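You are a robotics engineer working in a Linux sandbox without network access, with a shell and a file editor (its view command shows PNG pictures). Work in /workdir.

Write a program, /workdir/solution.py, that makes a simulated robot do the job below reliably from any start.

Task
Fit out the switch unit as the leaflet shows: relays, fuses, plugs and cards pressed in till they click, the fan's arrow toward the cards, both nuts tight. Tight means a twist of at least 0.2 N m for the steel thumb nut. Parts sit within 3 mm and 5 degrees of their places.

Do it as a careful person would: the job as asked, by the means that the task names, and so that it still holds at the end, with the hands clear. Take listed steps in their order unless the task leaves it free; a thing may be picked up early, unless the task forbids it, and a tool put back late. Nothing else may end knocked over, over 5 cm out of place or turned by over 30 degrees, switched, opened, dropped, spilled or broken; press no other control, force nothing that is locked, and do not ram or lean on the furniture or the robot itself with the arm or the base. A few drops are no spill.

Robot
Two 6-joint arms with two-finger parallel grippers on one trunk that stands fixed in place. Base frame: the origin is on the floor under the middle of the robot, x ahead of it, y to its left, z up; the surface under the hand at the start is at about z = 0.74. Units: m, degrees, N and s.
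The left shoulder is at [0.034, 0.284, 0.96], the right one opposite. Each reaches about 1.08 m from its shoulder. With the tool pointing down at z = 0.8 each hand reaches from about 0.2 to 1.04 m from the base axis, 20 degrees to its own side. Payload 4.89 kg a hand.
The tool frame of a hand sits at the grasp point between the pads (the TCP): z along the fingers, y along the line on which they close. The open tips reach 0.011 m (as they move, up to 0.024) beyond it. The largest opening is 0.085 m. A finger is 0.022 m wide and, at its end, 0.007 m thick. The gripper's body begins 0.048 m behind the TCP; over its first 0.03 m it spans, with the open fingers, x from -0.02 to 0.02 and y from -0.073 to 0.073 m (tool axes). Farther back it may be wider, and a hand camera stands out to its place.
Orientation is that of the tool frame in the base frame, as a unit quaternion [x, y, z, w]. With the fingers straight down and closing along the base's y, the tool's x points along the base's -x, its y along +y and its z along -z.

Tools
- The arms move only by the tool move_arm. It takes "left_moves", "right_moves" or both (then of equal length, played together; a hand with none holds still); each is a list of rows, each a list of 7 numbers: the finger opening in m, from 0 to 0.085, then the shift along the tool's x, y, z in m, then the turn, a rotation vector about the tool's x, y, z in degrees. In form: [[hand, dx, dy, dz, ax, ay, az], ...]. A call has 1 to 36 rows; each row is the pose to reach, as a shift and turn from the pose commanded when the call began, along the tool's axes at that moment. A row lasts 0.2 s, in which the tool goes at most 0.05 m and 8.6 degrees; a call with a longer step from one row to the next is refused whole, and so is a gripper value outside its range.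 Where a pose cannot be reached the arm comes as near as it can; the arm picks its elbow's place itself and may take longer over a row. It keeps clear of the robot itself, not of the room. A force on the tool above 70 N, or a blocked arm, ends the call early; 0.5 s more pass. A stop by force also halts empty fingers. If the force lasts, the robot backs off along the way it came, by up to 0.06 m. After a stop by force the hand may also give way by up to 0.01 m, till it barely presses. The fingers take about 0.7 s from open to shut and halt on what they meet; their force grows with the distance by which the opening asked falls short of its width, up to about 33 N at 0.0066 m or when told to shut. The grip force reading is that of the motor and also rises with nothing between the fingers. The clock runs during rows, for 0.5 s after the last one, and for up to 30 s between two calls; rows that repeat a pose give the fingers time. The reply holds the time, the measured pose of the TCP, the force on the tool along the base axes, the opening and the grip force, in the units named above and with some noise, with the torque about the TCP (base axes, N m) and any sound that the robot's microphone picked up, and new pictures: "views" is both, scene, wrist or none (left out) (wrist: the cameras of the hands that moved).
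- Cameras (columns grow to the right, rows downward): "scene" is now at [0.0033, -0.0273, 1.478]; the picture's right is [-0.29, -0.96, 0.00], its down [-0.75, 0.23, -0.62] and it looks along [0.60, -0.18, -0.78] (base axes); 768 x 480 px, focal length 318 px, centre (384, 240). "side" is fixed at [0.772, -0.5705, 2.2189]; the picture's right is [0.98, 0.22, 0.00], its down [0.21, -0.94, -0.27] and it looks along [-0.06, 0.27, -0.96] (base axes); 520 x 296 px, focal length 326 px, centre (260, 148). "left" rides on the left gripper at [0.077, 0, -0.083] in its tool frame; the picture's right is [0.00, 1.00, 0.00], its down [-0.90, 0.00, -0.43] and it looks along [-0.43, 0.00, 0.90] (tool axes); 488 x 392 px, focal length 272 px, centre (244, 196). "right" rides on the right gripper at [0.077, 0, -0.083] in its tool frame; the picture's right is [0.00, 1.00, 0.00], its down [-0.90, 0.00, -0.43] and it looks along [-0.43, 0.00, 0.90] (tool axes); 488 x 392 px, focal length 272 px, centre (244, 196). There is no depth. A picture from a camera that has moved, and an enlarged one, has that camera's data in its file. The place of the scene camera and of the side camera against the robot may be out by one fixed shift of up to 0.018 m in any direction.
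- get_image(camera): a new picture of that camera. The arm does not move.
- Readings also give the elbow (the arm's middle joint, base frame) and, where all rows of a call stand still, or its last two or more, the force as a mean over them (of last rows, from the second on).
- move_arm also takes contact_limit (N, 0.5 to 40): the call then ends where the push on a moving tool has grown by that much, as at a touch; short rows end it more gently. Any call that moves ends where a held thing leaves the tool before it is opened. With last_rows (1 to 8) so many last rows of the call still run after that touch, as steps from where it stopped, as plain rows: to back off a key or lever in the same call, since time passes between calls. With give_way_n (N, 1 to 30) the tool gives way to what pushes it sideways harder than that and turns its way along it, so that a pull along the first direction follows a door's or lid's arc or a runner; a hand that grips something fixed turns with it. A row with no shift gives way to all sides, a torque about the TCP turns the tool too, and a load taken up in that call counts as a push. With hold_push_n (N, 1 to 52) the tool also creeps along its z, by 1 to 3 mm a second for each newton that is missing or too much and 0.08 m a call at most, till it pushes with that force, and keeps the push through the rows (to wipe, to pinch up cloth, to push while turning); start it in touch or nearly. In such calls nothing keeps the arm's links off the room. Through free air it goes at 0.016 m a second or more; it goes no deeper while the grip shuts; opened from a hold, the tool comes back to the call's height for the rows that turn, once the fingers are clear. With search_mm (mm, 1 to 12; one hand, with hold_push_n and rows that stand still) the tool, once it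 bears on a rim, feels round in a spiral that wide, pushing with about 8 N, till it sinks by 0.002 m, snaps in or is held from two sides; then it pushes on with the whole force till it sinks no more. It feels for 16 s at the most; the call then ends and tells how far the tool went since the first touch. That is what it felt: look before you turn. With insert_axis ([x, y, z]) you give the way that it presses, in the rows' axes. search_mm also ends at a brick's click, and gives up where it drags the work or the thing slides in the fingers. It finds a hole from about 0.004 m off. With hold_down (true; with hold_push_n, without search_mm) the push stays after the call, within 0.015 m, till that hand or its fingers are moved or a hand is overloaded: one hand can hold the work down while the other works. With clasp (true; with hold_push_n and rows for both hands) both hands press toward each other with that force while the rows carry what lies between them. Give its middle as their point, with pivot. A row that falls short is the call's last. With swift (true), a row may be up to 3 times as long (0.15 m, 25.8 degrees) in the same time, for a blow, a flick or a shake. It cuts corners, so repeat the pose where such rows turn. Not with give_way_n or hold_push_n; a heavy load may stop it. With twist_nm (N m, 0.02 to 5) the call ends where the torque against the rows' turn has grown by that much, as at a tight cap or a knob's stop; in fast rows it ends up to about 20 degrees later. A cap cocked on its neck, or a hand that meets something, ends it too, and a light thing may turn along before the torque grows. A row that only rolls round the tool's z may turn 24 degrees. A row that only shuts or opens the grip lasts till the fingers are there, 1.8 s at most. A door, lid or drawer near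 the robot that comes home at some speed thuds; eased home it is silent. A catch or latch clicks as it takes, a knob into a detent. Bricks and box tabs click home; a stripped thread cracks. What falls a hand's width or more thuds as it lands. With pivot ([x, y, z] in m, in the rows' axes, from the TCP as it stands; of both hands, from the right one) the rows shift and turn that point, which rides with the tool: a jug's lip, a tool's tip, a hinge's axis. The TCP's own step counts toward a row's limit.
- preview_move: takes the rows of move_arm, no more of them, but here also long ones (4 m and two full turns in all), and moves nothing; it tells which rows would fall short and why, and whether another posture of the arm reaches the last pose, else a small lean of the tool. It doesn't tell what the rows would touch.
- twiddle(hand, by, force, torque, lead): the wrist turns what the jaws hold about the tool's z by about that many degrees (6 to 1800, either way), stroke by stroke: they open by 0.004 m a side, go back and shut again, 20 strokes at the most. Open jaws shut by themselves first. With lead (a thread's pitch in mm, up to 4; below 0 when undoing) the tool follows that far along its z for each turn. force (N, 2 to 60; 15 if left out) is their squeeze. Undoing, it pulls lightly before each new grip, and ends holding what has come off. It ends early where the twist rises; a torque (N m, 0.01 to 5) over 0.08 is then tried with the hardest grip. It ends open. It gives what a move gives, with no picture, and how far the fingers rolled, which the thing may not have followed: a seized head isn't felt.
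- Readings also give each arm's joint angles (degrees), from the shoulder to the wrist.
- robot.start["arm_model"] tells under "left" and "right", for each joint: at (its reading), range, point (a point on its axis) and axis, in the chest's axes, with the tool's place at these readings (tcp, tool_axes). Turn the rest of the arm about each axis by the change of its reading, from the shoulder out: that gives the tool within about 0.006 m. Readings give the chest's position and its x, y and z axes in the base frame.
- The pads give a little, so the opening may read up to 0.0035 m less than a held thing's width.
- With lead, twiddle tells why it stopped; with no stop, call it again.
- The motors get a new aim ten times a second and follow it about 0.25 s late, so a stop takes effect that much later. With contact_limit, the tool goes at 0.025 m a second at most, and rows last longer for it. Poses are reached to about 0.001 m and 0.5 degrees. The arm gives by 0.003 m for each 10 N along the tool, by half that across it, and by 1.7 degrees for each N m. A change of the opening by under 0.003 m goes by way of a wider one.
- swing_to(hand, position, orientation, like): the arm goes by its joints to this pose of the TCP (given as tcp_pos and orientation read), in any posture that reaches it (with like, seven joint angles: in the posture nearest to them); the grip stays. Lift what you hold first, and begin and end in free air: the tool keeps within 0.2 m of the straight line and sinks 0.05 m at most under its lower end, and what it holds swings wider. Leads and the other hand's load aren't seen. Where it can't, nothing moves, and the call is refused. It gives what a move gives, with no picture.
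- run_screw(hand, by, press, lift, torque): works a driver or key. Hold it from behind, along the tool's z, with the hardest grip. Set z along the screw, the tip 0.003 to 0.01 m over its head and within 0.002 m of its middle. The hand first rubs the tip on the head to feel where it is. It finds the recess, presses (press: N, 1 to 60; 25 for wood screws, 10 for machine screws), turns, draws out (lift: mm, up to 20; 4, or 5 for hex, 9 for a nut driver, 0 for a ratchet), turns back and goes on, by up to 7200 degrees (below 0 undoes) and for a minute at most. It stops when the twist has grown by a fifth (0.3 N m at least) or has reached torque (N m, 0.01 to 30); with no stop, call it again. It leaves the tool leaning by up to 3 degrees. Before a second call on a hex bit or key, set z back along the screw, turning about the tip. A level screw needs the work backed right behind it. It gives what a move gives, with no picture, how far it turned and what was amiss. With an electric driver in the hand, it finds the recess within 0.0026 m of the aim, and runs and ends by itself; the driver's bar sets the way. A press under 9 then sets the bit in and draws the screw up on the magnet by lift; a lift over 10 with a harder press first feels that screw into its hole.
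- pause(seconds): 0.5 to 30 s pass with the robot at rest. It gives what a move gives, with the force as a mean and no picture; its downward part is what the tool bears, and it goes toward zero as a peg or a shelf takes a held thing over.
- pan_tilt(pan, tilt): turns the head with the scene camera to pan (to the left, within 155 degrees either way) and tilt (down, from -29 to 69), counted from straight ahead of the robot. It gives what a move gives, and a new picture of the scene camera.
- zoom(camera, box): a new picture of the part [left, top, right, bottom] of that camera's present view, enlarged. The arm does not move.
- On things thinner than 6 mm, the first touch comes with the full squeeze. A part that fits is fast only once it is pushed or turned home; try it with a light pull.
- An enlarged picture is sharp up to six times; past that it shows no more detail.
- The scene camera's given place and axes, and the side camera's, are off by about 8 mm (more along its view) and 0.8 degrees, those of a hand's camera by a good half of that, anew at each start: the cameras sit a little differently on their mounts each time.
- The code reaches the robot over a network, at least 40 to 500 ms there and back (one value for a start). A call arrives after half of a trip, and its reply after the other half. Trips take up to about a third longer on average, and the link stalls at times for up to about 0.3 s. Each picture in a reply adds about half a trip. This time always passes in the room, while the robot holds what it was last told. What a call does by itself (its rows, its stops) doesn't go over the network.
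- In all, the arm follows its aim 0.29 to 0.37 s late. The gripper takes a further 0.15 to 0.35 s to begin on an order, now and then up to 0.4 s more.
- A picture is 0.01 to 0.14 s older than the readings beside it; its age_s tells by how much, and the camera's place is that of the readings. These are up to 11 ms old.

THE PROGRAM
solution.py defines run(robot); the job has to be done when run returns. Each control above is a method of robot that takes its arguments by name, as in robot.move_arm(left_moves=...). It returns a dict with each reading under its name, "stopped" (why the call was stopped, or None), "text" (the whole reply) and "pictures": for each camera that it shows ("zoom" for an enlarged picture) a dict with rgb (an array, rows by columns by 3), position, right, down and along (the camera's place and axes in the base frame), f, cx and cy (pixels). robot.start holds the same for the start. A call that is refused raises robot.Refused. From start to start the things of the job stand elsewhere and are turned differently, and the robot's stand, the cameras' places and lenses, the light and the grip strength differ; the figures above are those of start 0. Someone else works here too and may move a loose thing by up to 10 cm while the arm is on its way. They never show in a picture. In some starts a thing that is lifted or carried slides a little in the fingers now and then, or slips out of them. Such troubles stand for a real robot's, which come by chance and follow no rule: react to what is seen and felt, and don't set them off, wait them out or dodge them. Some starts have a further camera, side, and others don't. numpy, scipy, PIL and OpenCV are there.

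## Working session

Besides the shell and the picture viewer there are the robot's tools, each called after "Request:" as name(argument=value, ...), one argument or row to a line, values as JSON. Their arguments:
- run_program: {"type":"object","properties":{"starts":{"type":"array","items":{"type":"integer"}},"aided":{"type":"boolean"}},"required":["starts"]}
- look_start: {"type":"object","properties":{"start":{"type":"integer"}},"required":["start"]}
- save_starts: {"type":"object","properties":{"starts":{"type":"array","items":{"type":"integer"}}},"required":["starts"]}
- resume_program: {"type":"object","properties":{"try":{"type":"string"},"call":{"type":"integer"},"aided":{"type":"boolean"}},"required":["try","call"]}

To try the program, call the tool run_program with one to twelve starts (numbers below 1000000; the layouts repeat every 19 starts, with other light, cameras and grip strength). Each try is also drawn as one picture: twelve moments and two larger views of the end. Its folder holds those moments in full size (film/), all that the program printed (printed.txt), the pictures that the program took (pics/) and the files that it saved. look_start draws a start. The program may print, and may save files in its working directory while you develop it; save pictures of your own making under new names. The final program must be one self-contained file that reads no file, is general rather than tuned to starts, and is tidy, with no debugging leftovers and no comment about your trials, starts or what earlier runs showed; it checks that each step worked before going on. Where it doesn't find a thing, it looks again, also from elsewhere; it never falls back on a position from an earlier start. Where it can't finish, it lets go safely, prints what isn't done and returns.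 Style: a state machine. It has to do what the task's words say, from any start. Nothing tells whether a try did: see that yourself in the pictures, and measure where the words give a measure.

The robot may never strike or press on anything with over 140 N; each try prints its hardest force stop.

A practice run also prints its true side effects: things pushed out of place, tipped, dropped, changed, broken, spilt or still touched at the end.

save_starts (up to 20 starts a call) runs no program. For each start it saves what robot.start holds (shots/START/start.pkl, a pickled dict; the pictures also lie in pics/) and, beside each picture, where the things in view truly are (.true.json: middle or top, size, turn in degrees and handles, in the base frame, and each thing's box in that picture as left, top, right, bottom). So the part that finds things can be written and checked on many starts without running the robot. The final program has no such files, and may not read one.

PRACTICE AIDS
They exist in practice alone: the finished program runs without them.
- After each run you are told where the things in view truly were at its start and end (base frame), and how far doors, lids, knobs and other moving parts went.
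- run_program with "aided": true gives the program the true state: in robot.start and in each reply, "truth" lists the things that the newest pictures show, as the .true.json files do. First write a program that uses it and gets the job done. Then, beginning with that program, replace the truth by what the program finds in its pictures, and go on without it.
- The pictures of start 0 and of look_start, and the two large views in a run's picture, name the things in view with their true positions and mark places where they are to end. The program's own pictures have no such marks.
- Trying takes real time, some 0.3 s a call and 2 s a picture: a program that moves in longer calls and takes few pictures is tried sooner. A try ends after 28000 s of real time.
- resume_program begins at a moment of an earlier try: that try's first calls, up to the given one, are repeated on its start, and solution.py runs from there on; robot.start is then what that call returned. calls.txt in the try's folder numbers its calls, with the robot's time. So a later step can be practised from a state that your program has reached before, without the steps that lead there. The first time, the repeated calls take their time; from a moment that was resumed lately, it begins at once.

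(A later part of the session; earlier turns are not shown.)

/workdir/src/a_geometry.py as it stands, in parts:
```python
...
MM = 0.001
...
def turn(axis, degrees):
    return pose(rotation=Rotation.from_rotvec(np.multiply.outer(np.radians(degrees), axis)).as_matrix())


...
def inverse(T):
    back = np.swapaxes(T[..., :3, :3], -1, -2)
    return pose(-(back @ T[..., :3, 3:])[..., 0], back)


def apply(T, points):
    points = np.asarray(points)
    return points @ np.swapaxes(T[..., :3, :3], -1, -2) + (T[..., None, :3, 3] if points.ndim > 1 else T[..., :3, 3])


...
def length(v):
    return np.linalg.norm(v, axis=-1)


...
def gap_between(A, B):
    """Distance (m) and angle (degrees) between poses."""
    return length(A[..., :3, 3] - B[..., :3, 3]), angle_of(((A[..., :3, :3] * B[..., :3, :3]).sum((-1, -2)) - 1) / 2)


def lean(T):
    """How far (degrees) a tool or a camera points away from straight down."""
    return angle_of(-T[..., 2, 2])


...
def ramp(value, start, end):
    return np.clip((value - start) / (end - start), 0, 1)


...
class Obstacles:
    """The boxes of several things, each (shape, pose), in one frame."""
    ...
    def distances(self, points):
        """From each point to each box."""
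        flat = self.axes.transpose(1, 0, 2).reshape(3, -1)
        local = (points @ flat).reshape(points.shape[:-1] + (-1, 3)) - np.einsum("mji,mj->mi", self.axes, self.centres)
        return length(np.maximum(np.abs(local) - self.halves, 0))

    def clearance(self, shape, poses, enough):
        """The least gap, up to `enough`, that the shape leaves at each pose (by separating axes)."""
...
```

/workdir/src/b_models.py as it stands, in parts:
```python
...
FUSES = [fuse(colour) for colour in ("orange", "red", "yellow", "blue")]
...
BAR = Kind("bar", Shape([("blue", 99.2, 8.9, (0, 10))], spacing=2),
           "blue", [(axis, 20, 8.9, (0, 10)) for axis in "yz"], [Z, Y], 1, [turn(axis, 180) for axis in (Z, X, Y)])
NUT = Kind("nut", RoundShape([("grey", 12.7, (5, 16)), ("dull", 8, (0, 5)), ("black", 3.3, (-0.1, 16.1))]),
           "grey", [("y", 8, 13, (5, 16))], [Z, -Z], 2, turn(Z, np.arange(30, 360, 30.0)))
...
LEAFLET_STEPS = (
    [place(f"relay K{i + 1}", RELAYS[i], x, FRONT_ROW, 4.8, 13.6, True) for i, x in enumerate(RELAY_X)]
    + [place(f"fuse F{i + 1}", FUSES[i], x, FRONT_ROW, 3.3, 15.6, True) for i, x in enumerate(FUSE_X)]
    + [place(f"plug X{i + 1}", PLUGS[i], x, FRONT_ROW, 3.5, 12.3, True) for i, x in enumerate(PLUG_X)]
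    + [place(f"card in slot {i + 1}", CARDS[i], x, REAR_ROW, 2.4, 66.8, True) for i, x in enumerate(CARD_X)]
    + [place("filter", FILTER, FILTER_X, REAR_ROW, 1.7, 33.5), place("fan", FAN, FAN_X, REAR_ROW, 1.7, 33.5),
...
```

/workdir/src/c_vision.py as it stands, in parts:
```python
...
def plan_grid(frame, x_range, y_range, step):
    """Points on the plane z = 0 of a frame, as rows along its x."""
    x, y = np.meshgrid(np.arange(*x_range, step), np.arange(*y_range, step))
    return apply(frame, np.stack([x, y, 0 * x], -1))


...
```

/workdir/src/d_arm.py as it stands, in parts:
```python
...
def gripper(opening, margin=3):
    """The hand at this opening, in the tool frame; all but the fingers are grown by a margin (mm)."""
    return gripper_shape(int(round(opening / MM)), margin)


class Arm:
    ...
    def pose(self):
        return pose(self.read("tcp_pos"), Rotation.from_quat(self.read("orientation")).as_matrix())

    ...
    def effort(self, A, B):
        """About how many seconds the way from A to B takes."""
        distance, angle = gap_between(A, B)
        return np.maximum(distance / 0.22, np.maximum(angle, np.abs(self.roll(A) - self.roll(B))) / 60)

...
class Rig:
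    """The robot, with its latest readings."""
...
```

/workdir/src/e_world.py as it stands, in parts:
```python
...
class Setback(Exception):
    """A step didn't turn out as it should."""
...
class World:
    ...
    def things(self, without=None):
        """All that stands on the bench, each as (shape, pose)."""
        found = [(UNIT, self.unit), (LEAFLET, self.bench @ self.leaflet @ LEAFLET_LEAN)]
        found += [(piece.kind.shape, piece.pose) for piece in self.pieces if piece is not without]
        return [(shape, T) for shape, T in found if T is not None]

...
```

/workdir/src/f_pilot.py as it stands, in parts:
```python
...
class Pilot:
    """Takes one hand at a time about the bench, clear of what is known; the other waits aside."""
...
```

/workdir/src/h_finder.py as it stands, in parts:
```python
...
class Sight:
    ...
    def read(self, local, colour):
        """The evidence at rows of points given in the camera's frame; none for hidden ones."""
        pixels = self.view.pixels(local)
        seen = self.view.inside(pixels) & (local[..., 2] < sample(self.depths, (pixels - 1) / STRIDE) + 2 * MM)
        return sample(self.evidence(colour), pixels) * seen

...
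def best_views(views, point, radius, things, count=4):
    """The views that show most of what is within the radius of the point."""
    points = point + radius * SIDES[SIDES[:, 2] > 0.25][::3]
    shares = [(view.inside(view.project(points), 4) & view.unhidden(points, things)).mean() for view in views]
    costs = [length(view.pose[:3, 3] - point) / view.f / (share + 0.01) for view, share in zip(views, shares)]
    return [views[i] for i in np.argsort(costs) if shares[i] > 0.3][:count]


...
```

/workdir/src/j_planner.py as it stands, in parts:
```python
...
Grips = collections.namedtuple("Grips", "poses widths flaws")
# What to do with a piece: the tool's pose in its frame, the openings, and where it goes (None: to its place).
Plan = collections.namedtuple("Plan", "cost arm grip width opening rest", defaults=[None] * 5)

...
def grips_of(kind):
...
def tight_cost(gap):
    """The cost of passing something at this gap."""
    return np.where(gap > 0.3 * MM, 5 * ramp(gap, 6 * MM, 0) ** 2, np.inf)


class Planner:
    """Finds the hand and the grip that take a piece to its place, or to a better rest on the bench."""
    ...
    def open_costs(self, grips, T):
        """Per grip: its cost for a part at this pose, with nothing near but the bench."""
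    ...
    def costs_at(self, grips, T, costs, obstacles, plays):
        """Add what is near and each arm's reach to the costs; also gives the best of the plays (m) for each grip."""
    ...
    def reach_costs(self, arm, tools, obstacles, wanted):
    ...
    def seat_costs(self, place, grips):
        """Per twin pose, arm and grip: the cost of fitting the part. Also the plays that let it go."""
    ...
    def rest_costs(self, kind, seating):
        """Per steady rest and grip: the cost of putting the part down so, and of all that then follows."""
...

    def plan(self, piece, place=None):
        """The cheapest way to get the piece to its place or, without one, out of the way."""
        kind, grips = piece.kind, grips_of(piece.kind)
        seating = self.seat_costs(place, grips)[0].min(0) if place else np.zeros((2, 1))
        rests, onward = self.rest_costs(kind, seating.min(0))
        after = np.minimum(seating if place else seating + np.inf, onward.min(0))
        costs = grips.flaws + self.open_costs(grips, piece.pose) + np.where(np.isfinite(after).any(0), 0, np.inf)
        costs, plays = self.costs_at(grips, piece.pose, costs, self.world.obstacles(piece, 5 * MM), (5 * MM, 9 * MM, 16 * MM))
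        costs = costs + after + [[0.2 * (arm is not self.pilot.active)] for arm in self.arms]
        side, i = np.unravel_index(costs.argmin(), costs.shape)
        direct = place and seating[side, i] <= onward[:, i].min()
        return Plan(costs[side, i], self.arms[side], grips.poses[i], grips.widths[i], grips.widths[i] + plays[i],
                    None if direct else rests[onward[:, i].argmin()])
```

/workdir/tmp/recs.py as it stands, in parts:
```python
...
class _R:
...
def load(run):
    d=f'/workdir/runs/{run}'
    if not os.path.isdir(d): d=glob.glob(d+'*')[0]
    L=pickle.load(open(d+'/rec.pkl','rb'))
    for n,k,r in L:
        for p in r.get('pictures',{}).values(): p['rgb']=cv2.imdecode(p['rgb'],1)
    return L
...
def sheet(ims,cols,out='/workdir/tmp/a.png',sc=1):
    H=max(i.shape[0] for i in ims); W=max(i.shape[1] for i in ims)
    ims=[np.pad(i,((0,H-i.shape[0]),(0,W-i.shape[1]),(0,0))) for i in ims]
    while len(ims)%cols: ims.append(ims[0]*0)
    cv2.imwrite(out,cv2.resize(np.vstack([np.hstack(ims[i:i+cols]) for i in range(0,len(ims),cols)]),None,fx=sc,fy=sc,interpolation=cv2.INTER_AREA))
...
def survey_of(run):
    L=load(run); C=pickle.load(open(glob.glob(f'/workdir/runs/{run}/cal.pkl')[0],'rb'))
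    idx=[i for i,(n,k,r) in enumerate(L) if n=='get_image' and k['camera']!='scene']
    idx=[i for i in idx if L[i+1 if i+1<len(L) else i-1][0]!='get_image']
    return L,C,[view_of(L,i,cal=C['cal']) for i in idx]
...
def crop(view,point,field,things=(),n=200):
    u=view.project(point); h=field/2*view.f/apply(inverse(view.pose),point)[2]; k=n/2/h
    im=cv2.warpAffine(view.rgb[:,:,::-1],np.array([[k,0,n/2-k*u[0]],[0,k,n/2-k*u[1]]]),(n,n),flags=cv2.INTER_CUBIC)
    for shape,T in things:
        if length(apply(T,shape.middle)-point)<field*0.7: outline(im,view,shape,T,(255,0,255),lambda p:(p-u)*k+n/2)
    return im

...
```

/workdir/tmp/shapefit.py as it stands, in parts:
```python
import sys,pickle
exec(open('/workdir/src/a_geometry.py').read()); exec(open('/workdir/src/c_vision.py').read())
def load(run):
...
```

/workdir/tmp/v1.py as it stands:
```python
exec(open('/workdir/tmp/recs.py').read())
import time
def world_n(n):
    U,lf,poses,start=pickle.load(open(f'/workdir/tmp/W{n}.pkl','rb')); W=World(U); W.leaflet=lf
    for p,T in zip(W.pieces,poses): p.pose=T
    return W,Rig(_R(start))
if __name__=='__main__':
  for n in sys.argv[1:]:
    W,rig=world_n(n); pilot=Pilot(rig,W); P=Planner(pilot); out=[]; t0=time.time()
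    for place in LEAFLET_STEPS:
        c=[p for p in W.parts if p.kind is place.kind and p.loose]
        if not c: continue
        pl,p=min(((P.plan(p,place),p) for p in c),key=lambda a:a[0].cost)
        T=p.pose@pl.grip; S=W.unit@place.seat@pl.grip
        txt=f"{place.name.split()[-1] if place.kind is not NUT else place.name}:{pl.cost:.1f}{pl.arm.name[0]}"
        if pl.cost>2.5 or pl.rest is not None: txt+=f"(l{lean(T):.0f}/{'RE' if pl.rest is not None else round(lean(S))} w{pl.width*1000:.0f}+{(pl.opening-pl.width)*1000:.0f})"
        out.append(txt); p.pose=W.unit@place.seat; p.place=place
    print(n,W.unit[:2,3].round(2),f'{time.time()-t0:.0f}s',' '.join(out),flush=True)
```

```bash
cd /workdir && export OMP_NUM_THREADS=1 OPENBLAS_NUM_THREADS=1; (timeout 500 python3 tmp/v1.py 3 4 5 6 7 8 > tmp/o1.txt 2>&1 & timeout 500 python3 tmp/v1.py 9 13 14 16 17 18 > tmp/o2.txt 2>&1; wait); cat tmp/o1.txt tmp/o2.txt
cat > tmp/v3.py <<'E'
__name__='x'; exec(open('/workdir/tmp/v1.py').read())
ims=[]
for run,n,idx in (('012_start20',1,7),('011_start11',11,7),('011_start13',13,None)):
    L,C,V=survey_of(run); W,rig=world_n(n)
    P=[W.pieces[idx]] if idx else [max((p for p in W.parts if p.kind in FUSES),key=lambda p:p.pose[0,3])]
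    for p in P:
        pt=apply(p.pose,p.kind.heart); print(p.kind.name,(inverse(W.bench)@p.pose).round(3))
        for v in best_views(V,pt,0.01,W.things(p),2): ims.append(crop(v,pt,0.2,W.things(),400))
sheet(ims,4)
E
python3 tmp/v3.py
```

```text
3 [ 0.65 -0.15] 17s K1:0.7l K2:0.6l K3:3.9l(l15/RE w21+16) K4:0.8l F1:6.7r(l43/45 w29+16) F2:6.6r(l43/45 w29+16) F3:11.6r(l2/RE w33+16) F4:9.0l(l2/RE w29+9) X1:1.2r X2:1.5r X3:2.9l(l15/15 w30+16) 1:0.7r 2:0.5r 3:0.8r 4:0.5r filter:1.0r fan:8.2r(l45/RE w25+16) bar:4.8r(l0/0 w18+16) left nut:3.3r(l15/RE w26+16) right nut:5.9r(l30/RE w26+9)
Traceback (most recent call last):
  File "/workdir/tmp/v1.py", line 13, in <module>
    pl,p=min(((P.plan(p,place),p) for p in c),key=lambda a:a[0].cost)
         ~~~^^^^^^^^^^^^^^^^^^^^^^^^^^^^^^^^^^^^^^^^^^^^^^^^^^^^^^^^^
  File "/workdir/tmp/v1.py", line 13, in <genexpr>
    pl,p=min(((P.plan(p,place),p) for p in c),key=lambda a:a[0].cost)
               ~~~~~~^^^^^^^^^
  File "<string>", line 128, in plan
  File "<string>", line 77, in costs_at
  File "<string>", line 92, in reach_costs
  File "<string>", line 216, in distances
ValueError: cannot reshape array of size 0 into shape (0,4,newaxis,3)
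9 [ 0.71 -0.  ] 17s K1:0.6l K2:1.5l K3:0.7l K4:3.4l(l0/RE w21+16) F1:7.3l(l43/45 w29+16) F2:7.3r(l43/45 w29+16) F3:9.6l(l43/45 w29+16) F4:12.8l(l2/RE w33+16) X1:1.0l X2:1.1l X3:1.1l 1:1.6r 2:1.4r 3:0.9r 4:0.5r filter:1.0r fan:0.8r bar:5.6r(l15/15 w18+16) left nut:1.0l right nut:3.3r(l37/0 w26+16)
13 [ 0.7 -0. ] 13s K1:0.5l K2:0.6l K3:2.7l(l0/RE w21+16) K4:0.5l F1:14.0l(l15/RE w33+16) F2:11.3l(l2/RE w33+16) F3:10.1r(l2/RE w29+16) F4:8.6l(l2/RE w29+16) X1:1.1l X2:4.3r(l15/15 w23+5) X3:infl(l90/180 w30+5) 1:1.5r 2:1.4r 3:0.9r 4:0.5r filter:1.0r fan:0.9r bar:5.1l(l0/0 w18+16) left nut:0.9l right nut:0.6r
14 [ 0.7  -0.05] 13s K1:0.5l K2:0.7l K3:0.9l K4:1.3l F1:8.2l(l58/30 w29+16) F2:10.0l(l2/RE w29+16) F3:14.2l(l15/RE w33+16) F4:8.7l(l2/RE w29+16) X1:1.2l X2:1.1l X3:1.1r 1:1.1r 2:0.6r 3:0.8r 4:0.5r filter:1.0r fan:0.8r bar:5.9r(l0/0 w18+5) left nut:3.0r(l0/RE w26+16) right nut:3.3r(l0/0 w26+5)
16 [ 0.76 -0.05] 13s K1:0.5l K2:0.6l K3:1.1l K4:0.8l F1:7.0r(l43/45 w29+16) F2:9.8l(l2/RE w29+16) F3:9.8l(l2/RE w29+16) F4:9.2l(l2/RE w33+16) X1:1.0r X2:1.6l X3:1.8l 1:1.6r 2:1.3r 3:1.2r 4:0.5r filter:1.0r fan:0.8r bar:6.6r(l15/15 w18+16) left nut:1.4l right nut:infl(l180/180 w26+5)
17 [ 0.75 -0.  ] 12s K1:1.6l K2:0.7l K3:3.4l(l30/RE w21+16) K4:3.4l(l30/RE w21+16) F1:infl(l92/180 w29+5) F2:8.5l(l58/30 w29+16) F3:6.9r(l43/45 w29+16) F4:6.6r(l58/30 w29+16) X1:1.1l X2:4.8r(l0/0 w14+16) X3:1.2r 1:2.5r 2:1.4r 3:1.5r 4:1.3r filter:1.0r fan:1.2r bar:7.5r(l15/15 w18+16) left nut:1.3l right nut:2.4r
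18 [ 0.65 -0.15] 13s K1:0.6r K2:0.5r K3:0.9l K4:0.7l F1:10.2r(l2/RE w33+16) F2:9.6l(l2/RE w29+16) F3:infl(l92/180 w29+5) F4:8.7r(l2/RE w29+16) X1:2.0l X2:3.3r(l0/0 w14+16) X3:8.4l(l15/RE w30+16) 1:0.7r 2:0.5r 3:0.8r 4:0.5r filter:1.0r fan:1.3r bar:5.7r(l15/15 w18+16) left nut:0.8r right nut:2.3r
red fuse [[-0.018  0.895  0.446 -0.125]
 [-0.036 -0.447  0.894  0.109]
 [ 0.999 -0.     0.04   0.003]
 [ 0.     0.     0.     1.   ]]
red fuse [[-0.037  0.369  0.929 -0.22 ]
 [-0.015 -0.929  0.369  0.009]
 [ 0.999  0.     0.04   0.003]
 [ 0.     0.     0.     1.   ]]
orange fuse [[-0.023 -0.818  0.574 -0.186]
 [ 0.033 -0.575 -0.818  0.265]
 [ 0.999 -0.     0.04   0.003]
 [ 0.     0.     0.     1.   ]]
```

View /workdir/tmp/a.png

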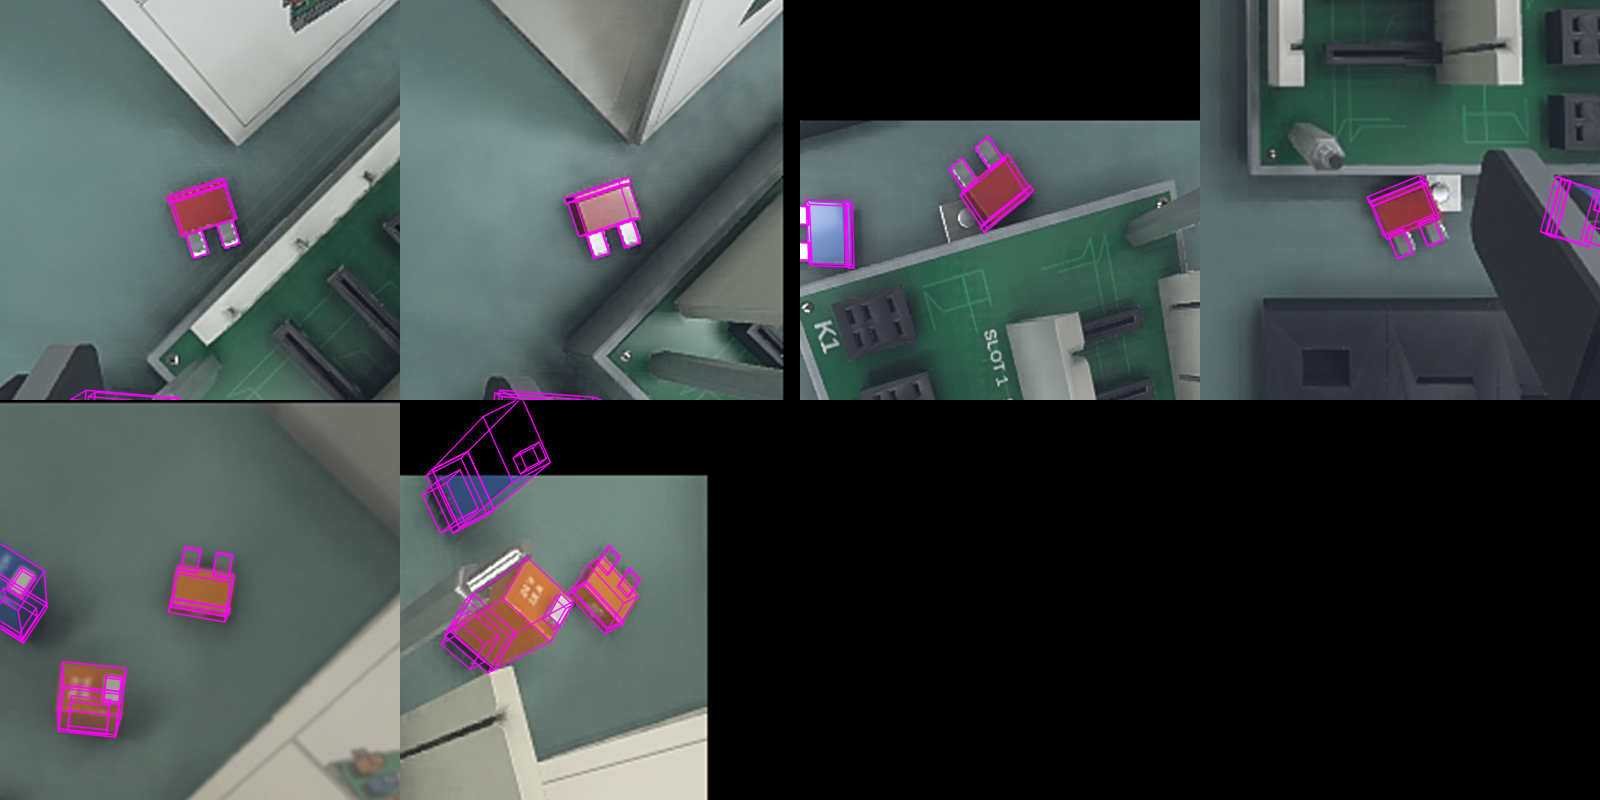

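```bash
cd /workdir && python3 - <<'E'
p='src/a_geometry.py'; s=open(p).read()
s=s.replace("reshape(points.shape[:-1] + (-1, 3))","reshape(points.shape[:-1] + self.centres.shape)")
open(p,'w').write(s)
p='src/j_planner.py'; s=open(p).read()
a=s.index("    def plan(self, piece, place=None):")
s=s[:a]+'''    def plan(self, piece, place=None):
        """The cheapest way to get the piece to its place or, without one, out of the way.

        In a tight spot the fingers may come at it askew, and turn it as they close.
        """
        grips, obstacles = grips_of(piece.kind), self.world.obstacles(piece, 5 * MM)
        seating = self.seat_costs(place, grips)[0].min(0) if place else np.zeros((2, 1))
        rests, onward = self.rest_costs(piece.kind, seating.min(0))
        best, heart = Plan(np.inf, piece), apply(piece.pose, piece.kind.heart)
        for skew in (0, 15, -15, 30, -30, 42, -42):
            if skew and (best.cost < onward.min() + 3 + abs(skew) / 10 or piece.kind in (NUT, BAR)):
                break
            T = pose(heart) @ turn(Z, skew) @ pose(-heart) @ piece.pose
            after = np.minimum(seating + (0 if place and not skew else np.inf), onward.min(0))
            costs = grips.flaws + self.open_costs(grips, T) + np.where(np.isfinite(after).any(0), 0, np.inf)
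            swept = 0.022 * np.sin(np.radians(abs(skew))) + 0.028 * (np.cos(np.radians(skew)) - 1)
            costs, plays = self.costs_at(grips, T, costs, obstacles, swept + np.array([5, 9, 16]) * MM)
            costs = costs + after + abs(skew) / 12 + [[0.2 * (arm is not self.pilot.active)] for arm in self.arms]
            side, i = np.unravel_index(costs.argmin(), costs.shape)
            if costs[side, i] < best.cost:
                rest = None if after[side, i] < onward[:, i].min() else rests[onward[:, i].argmin()]
                best = Plan(costs[side, i], piece, self.arms[side], T @ grips.poses[i], inverse(grips.poses[i]),
                            grips.widths[i], grips.widths[i] + plays[i], rest)
        return best

    def plan_among(self, piece, place):
        """The plan for the piece or, if that is much easier, for a neighbour that is in its way."""
        best, middle = self.plan(piece, place), apply(piece.pose, piece.kind.heart)
        cost = best.cost
        for other in [other for other in self.world.parts if other.loose and other is not piece]:
            gap = Obstacles([(other.kind.shape, other.pose)]).distances(middle).min()
            if cost > 11 and gap < piece.kind.shape.radius + 0.03:
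                kept, other.pose = other.pose, None
                freed = self.plan(piece, place).cost
                other.pose = kept
                aside = self.plan(other) if freed < cost - 2 else Plan(np.inf, other)
                if freed + aside.cost / 3 < cost:
                    best, cost = aside, freed + aside.cost / 3
        return best

    def fitting(self, plan, place, held):
        """The part's pose in its place that suits the hand best, and the opening that lets it go there."""
        costs, plays = self.seat_costs(place, Grips(inverse(held)[None], np.array([plan.width]), np.zeros(1)))
        costs = costs[:, self.arms.index(plan.arm), 0]
        if not np.isfinite(costs).any():
            return None, None
        return self.world.unit @ place.seat @ place.kind.twins[costs.argmin()], plan.width + plays[costs.argmin(), 0]

    def free_spot(self, plan, rest, held, place):
        """Where on the bench to put the part down, with room all round and in reach of both hands."""
        world, kind, arm = self.world, plan.piece.kind, plan.arm
        obstacles, wanted = world.obstacles(sunk=0.5), np.array([0.48, 0.3 * world.unit[1, 3], world.level])
        points = plan_grid(world.bench, (-0.4, 0.45), (-0.34, -0.1), 0.03).reshape(-1, 3)
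        free = obstacles.distances(points).min(1) - kind.shape.radius
        costs = 6 * ramp(free, 0.09, 0.01) + length(points - wanted) / 0.15
        points, costs = points[np.argsort(costs)[:12]], np.sort(costs)[:12]
        spots = (pose(points * (1, 1, 0))[:, None] @ turn(Z, np.arange(0, 360, 30.0)) @ rest).reshape(-1, 4, 4)
        tools = spots @ inverse(held)
        costs = np.repeat(costs, 12) + arm.effort(arm.pose, tools) / 10
        costs = self.costs_at(Grips(tools, np.full(len(tools), plan.width), None), np.eye(4), costs, obstacles, (0.01, 0.016))[0]
        costs = costs[self.arms.index(arm)] + tight_cost(obstacles.clearance(kind.shape, spots, 6 * MM))
        if place is not None:
            grips = grips_of(kind)
            seating = self.seat_costs(place, grips)[0].min(0)
            then = grips.flaws + self.open_costs(grips, rest) + seating
            for side, i in [np.unravel_index(then.argmin(), then.shape)] * np.isfinite(then).any():
                tools = spots @ grips.poses[i]
                costs += np.minimum(self.reach_costs(self.arms[side], tools, obstacles, np.isfinite(costs))
                                    + tight_cost(obstacles.clearance(gripper(0.05), tools, 0.02) - 0.014), 6)
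        if not np.isfinite(costs).any():
            raise Setback("no free spot on the bench")
        return spots[costs.argmin()]
'''
s=s.replace('''# What to do with a piece: the tool's pose in its frame, the openings, and where it goes (None: to its place).
Plan = collections.namedtuple("Plan", "cost arm grip width opening rest", defaults=[None] * 5)''','''# What to do with a piece: the tool's pose as it grips, the piece's pose in the hand then, the widths of
# piece and opening, and how it is to rest on the bench afterwards (None: it goes to its place).
Plan = collections.namedtuple("Plan", "cost piece arm tool held width opening rest", defaults=[None] * 6)''')
s=s.replace("* np.isfinite(then).any():","* int(np.isfinite(then).any()):")
open(p,'w').write(s)
E
cat > tmp/v1.py <<'E'
exec(open('/workdir/tmp/recs.py').read())
import time
def world_n(n):
    U,lf,poses,start=pickle.load(open(f'/workdir/tmp/W{n}.pkl','rb')); W=World(U); W.leaflet=lf
    for p,T in zip(W.pieces,poses): p.pose=T
    return W,Rig(_R(start))
if __name__=='__main__':
  for n in sys.argv[1:]:
    W,rig=world_n(n); pilot=Pilot(rig,W); P=Planner(pilot); out=[]; t0=time.time(); re=0
    for place in LEAFLET_STEPS:
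        c=[p for p in W.parts if p.kind is place.kind and p.loose]
        if not c: continue
        p=c[0]; txt=''
        for k in range(5):
            pl=P.plan_among(p,place); q=pl.piece
            if pl.arm is None: txt+=' INF'; break
            skew=gap_between(pl.tool@pl.held,q.pose)[1]
            txt+=f" {'' if q is p else q.kind.name}[{pl.cost:.1f}{pl.arm.name[0]} l{lean(pl.tool):.0f} w{pl.width*1000:.0f}+{(pl.opening-pl.width)*1000:.0f}{f' skew{skew:.0f}' if skew>1 else ''}]"
            if pl.rest is None:
                S,o=P.fitting(pl,place,pl.held); txt+=f"s{lean(S@inverse(pl.held)):.0f}"; break
            q.pose=None; q.pose=P.free_spot(pl,pl.rest,pl.held,place if q is p else None); re+=1
        if k>1 or 'INF' in txt or 'skew' in txt or pl.cost>8 or (k and place.kind not in FUSES): out.append(place.name+txt)
        p.pose=W.unit@place.seat; p.place=place
    print(n,W.unit[:2,3].round(2),f'{time.time()-t0:.0f}s regrips {re}:',' | '.join(out),flush=True)
E
export OMP_NUM_THREADS=1 OPENBLAS_NUM_THREADS=1; (timeout 550 python3 tmp/v1.py 0 1 2 3 4 5 6 7 8 > tmp/o1.txt 2>&1 & timeout 550 python3 tmp/v1.py 9 10 11 12 13 14 16 17 18 > tmp/o2.txt 2>&1; wait); cat tmp/o1.txt tmp/o2.txt
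```

```text
0 [ 0.71 -0.15] 18s regrips 4: 
1 [0.7  0.25] 16s regrips 3: fuse F2 [11.3l l2 w29+21 skew15] [6.7l l43 w29+16]s45
2 [ 0.7  -0.05] 17s regrips 3: 
3 [ 0.65 -0.15] 17s regrips 6: relay K3 [3.9l l15 w21+16] [0.7r l0 w28+16]s0 | fan [8.2r l45 w25+16] [4.3r l60 w25+16]s30 | left nut [5.9r l30 w26+9] [0.7r l0 w26+16]s0 | right nut [3.3r l15 w26+16] [0.8r l0 w26+16]s0
4 [ 0.76 -0.  ] 18s regrips 4: relay K3 [3.3l l15 w21+16] [0.6l l0 w28+16]s0 | left nut INF | right nut INF
5 [0.65 0.05] 16s regrips 2: fuse F4 [12.9l l17 w29+23 skew30] [5.6r l58 w29+16]s30 | card in slot 4 INF | right nut INF
6 [0.65 0.05] 15s regrips 2: 
7 [ 0.65 -0.05] 16s regrips 2: 
8 [ 0.71 -0.05] 17s regrips 5: relay K1 [9.8l l45 w47+16] [4.5l l60 w28+16]s30 | relay K4 [5.5l l45 w21+16] [0.5r l0 w28+16]s0 | left nut [3.1r l0 w26+16] [0.7l l0 w26+16]s0
9 [ 0.71 -0.  ] 17s regrips 1: fuse F3 [9.6l l43 w29+16]s45
10 [ 0.7 -0. ] 14s regrips 2: fuse F2 [8.6l l43 w29+16]s45
11 [ 0.65 -0.  ] 17s regrips 3: fuse F2 [14.5l l2 w29+23 skew30] [6.6l l43 w29+16]s45
12 [ 0.71 -0.  ] 19s regrips 5: relay K2 [3.1l l15 w21+16] [0.7l l0 w28+16]s0 | fuse F3 [13.3l l17 w29+21 skew15] [6.8r l43 w29+16]s45 | left nut [4.5r l1 w26+9] [0.6l l0 w26+16]s0
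13 [ 0.7 -0. ] 20s regrips 5: plug X3 [11.6l l0 w30+12 skew30] [4.9r l60 w30+16]s30
14 [ 0.7  -0.05] 17s regrips 3: fuse F1 [8.2l l58 w29+16]s30 | fuse F3 [14.1l l15 w33+21 skew15] [6.6r l43 w29+16]s45
16 [ 0.76 -0.05] 17s regrips 3: right nut INF
17 [ 0.75 -0.  ] 17s regrips 4: relay K2 [3.4l l30 w21+16] [0.7l l0 w28+16]s0 | relay K3 [3.4l l30 w21+16] [0.6l l0 w28+16]s0 | fuse F1 [12.8l l2 w29+21 skew15] [6.6r l43 w29+16]s45 | fuse F2 [8.5l l58 w29+16]s30 | left nut [3.1r l0 w26+16] [0.6l l0 w26+16]s0
18 [ 0.65 -0.15] 24s regrips 5: fuse F3 medium plug[6.2r l0 w30+16] [14.3l l15 w33+21 skew15] [6.8r l43 w29+16]s45
```

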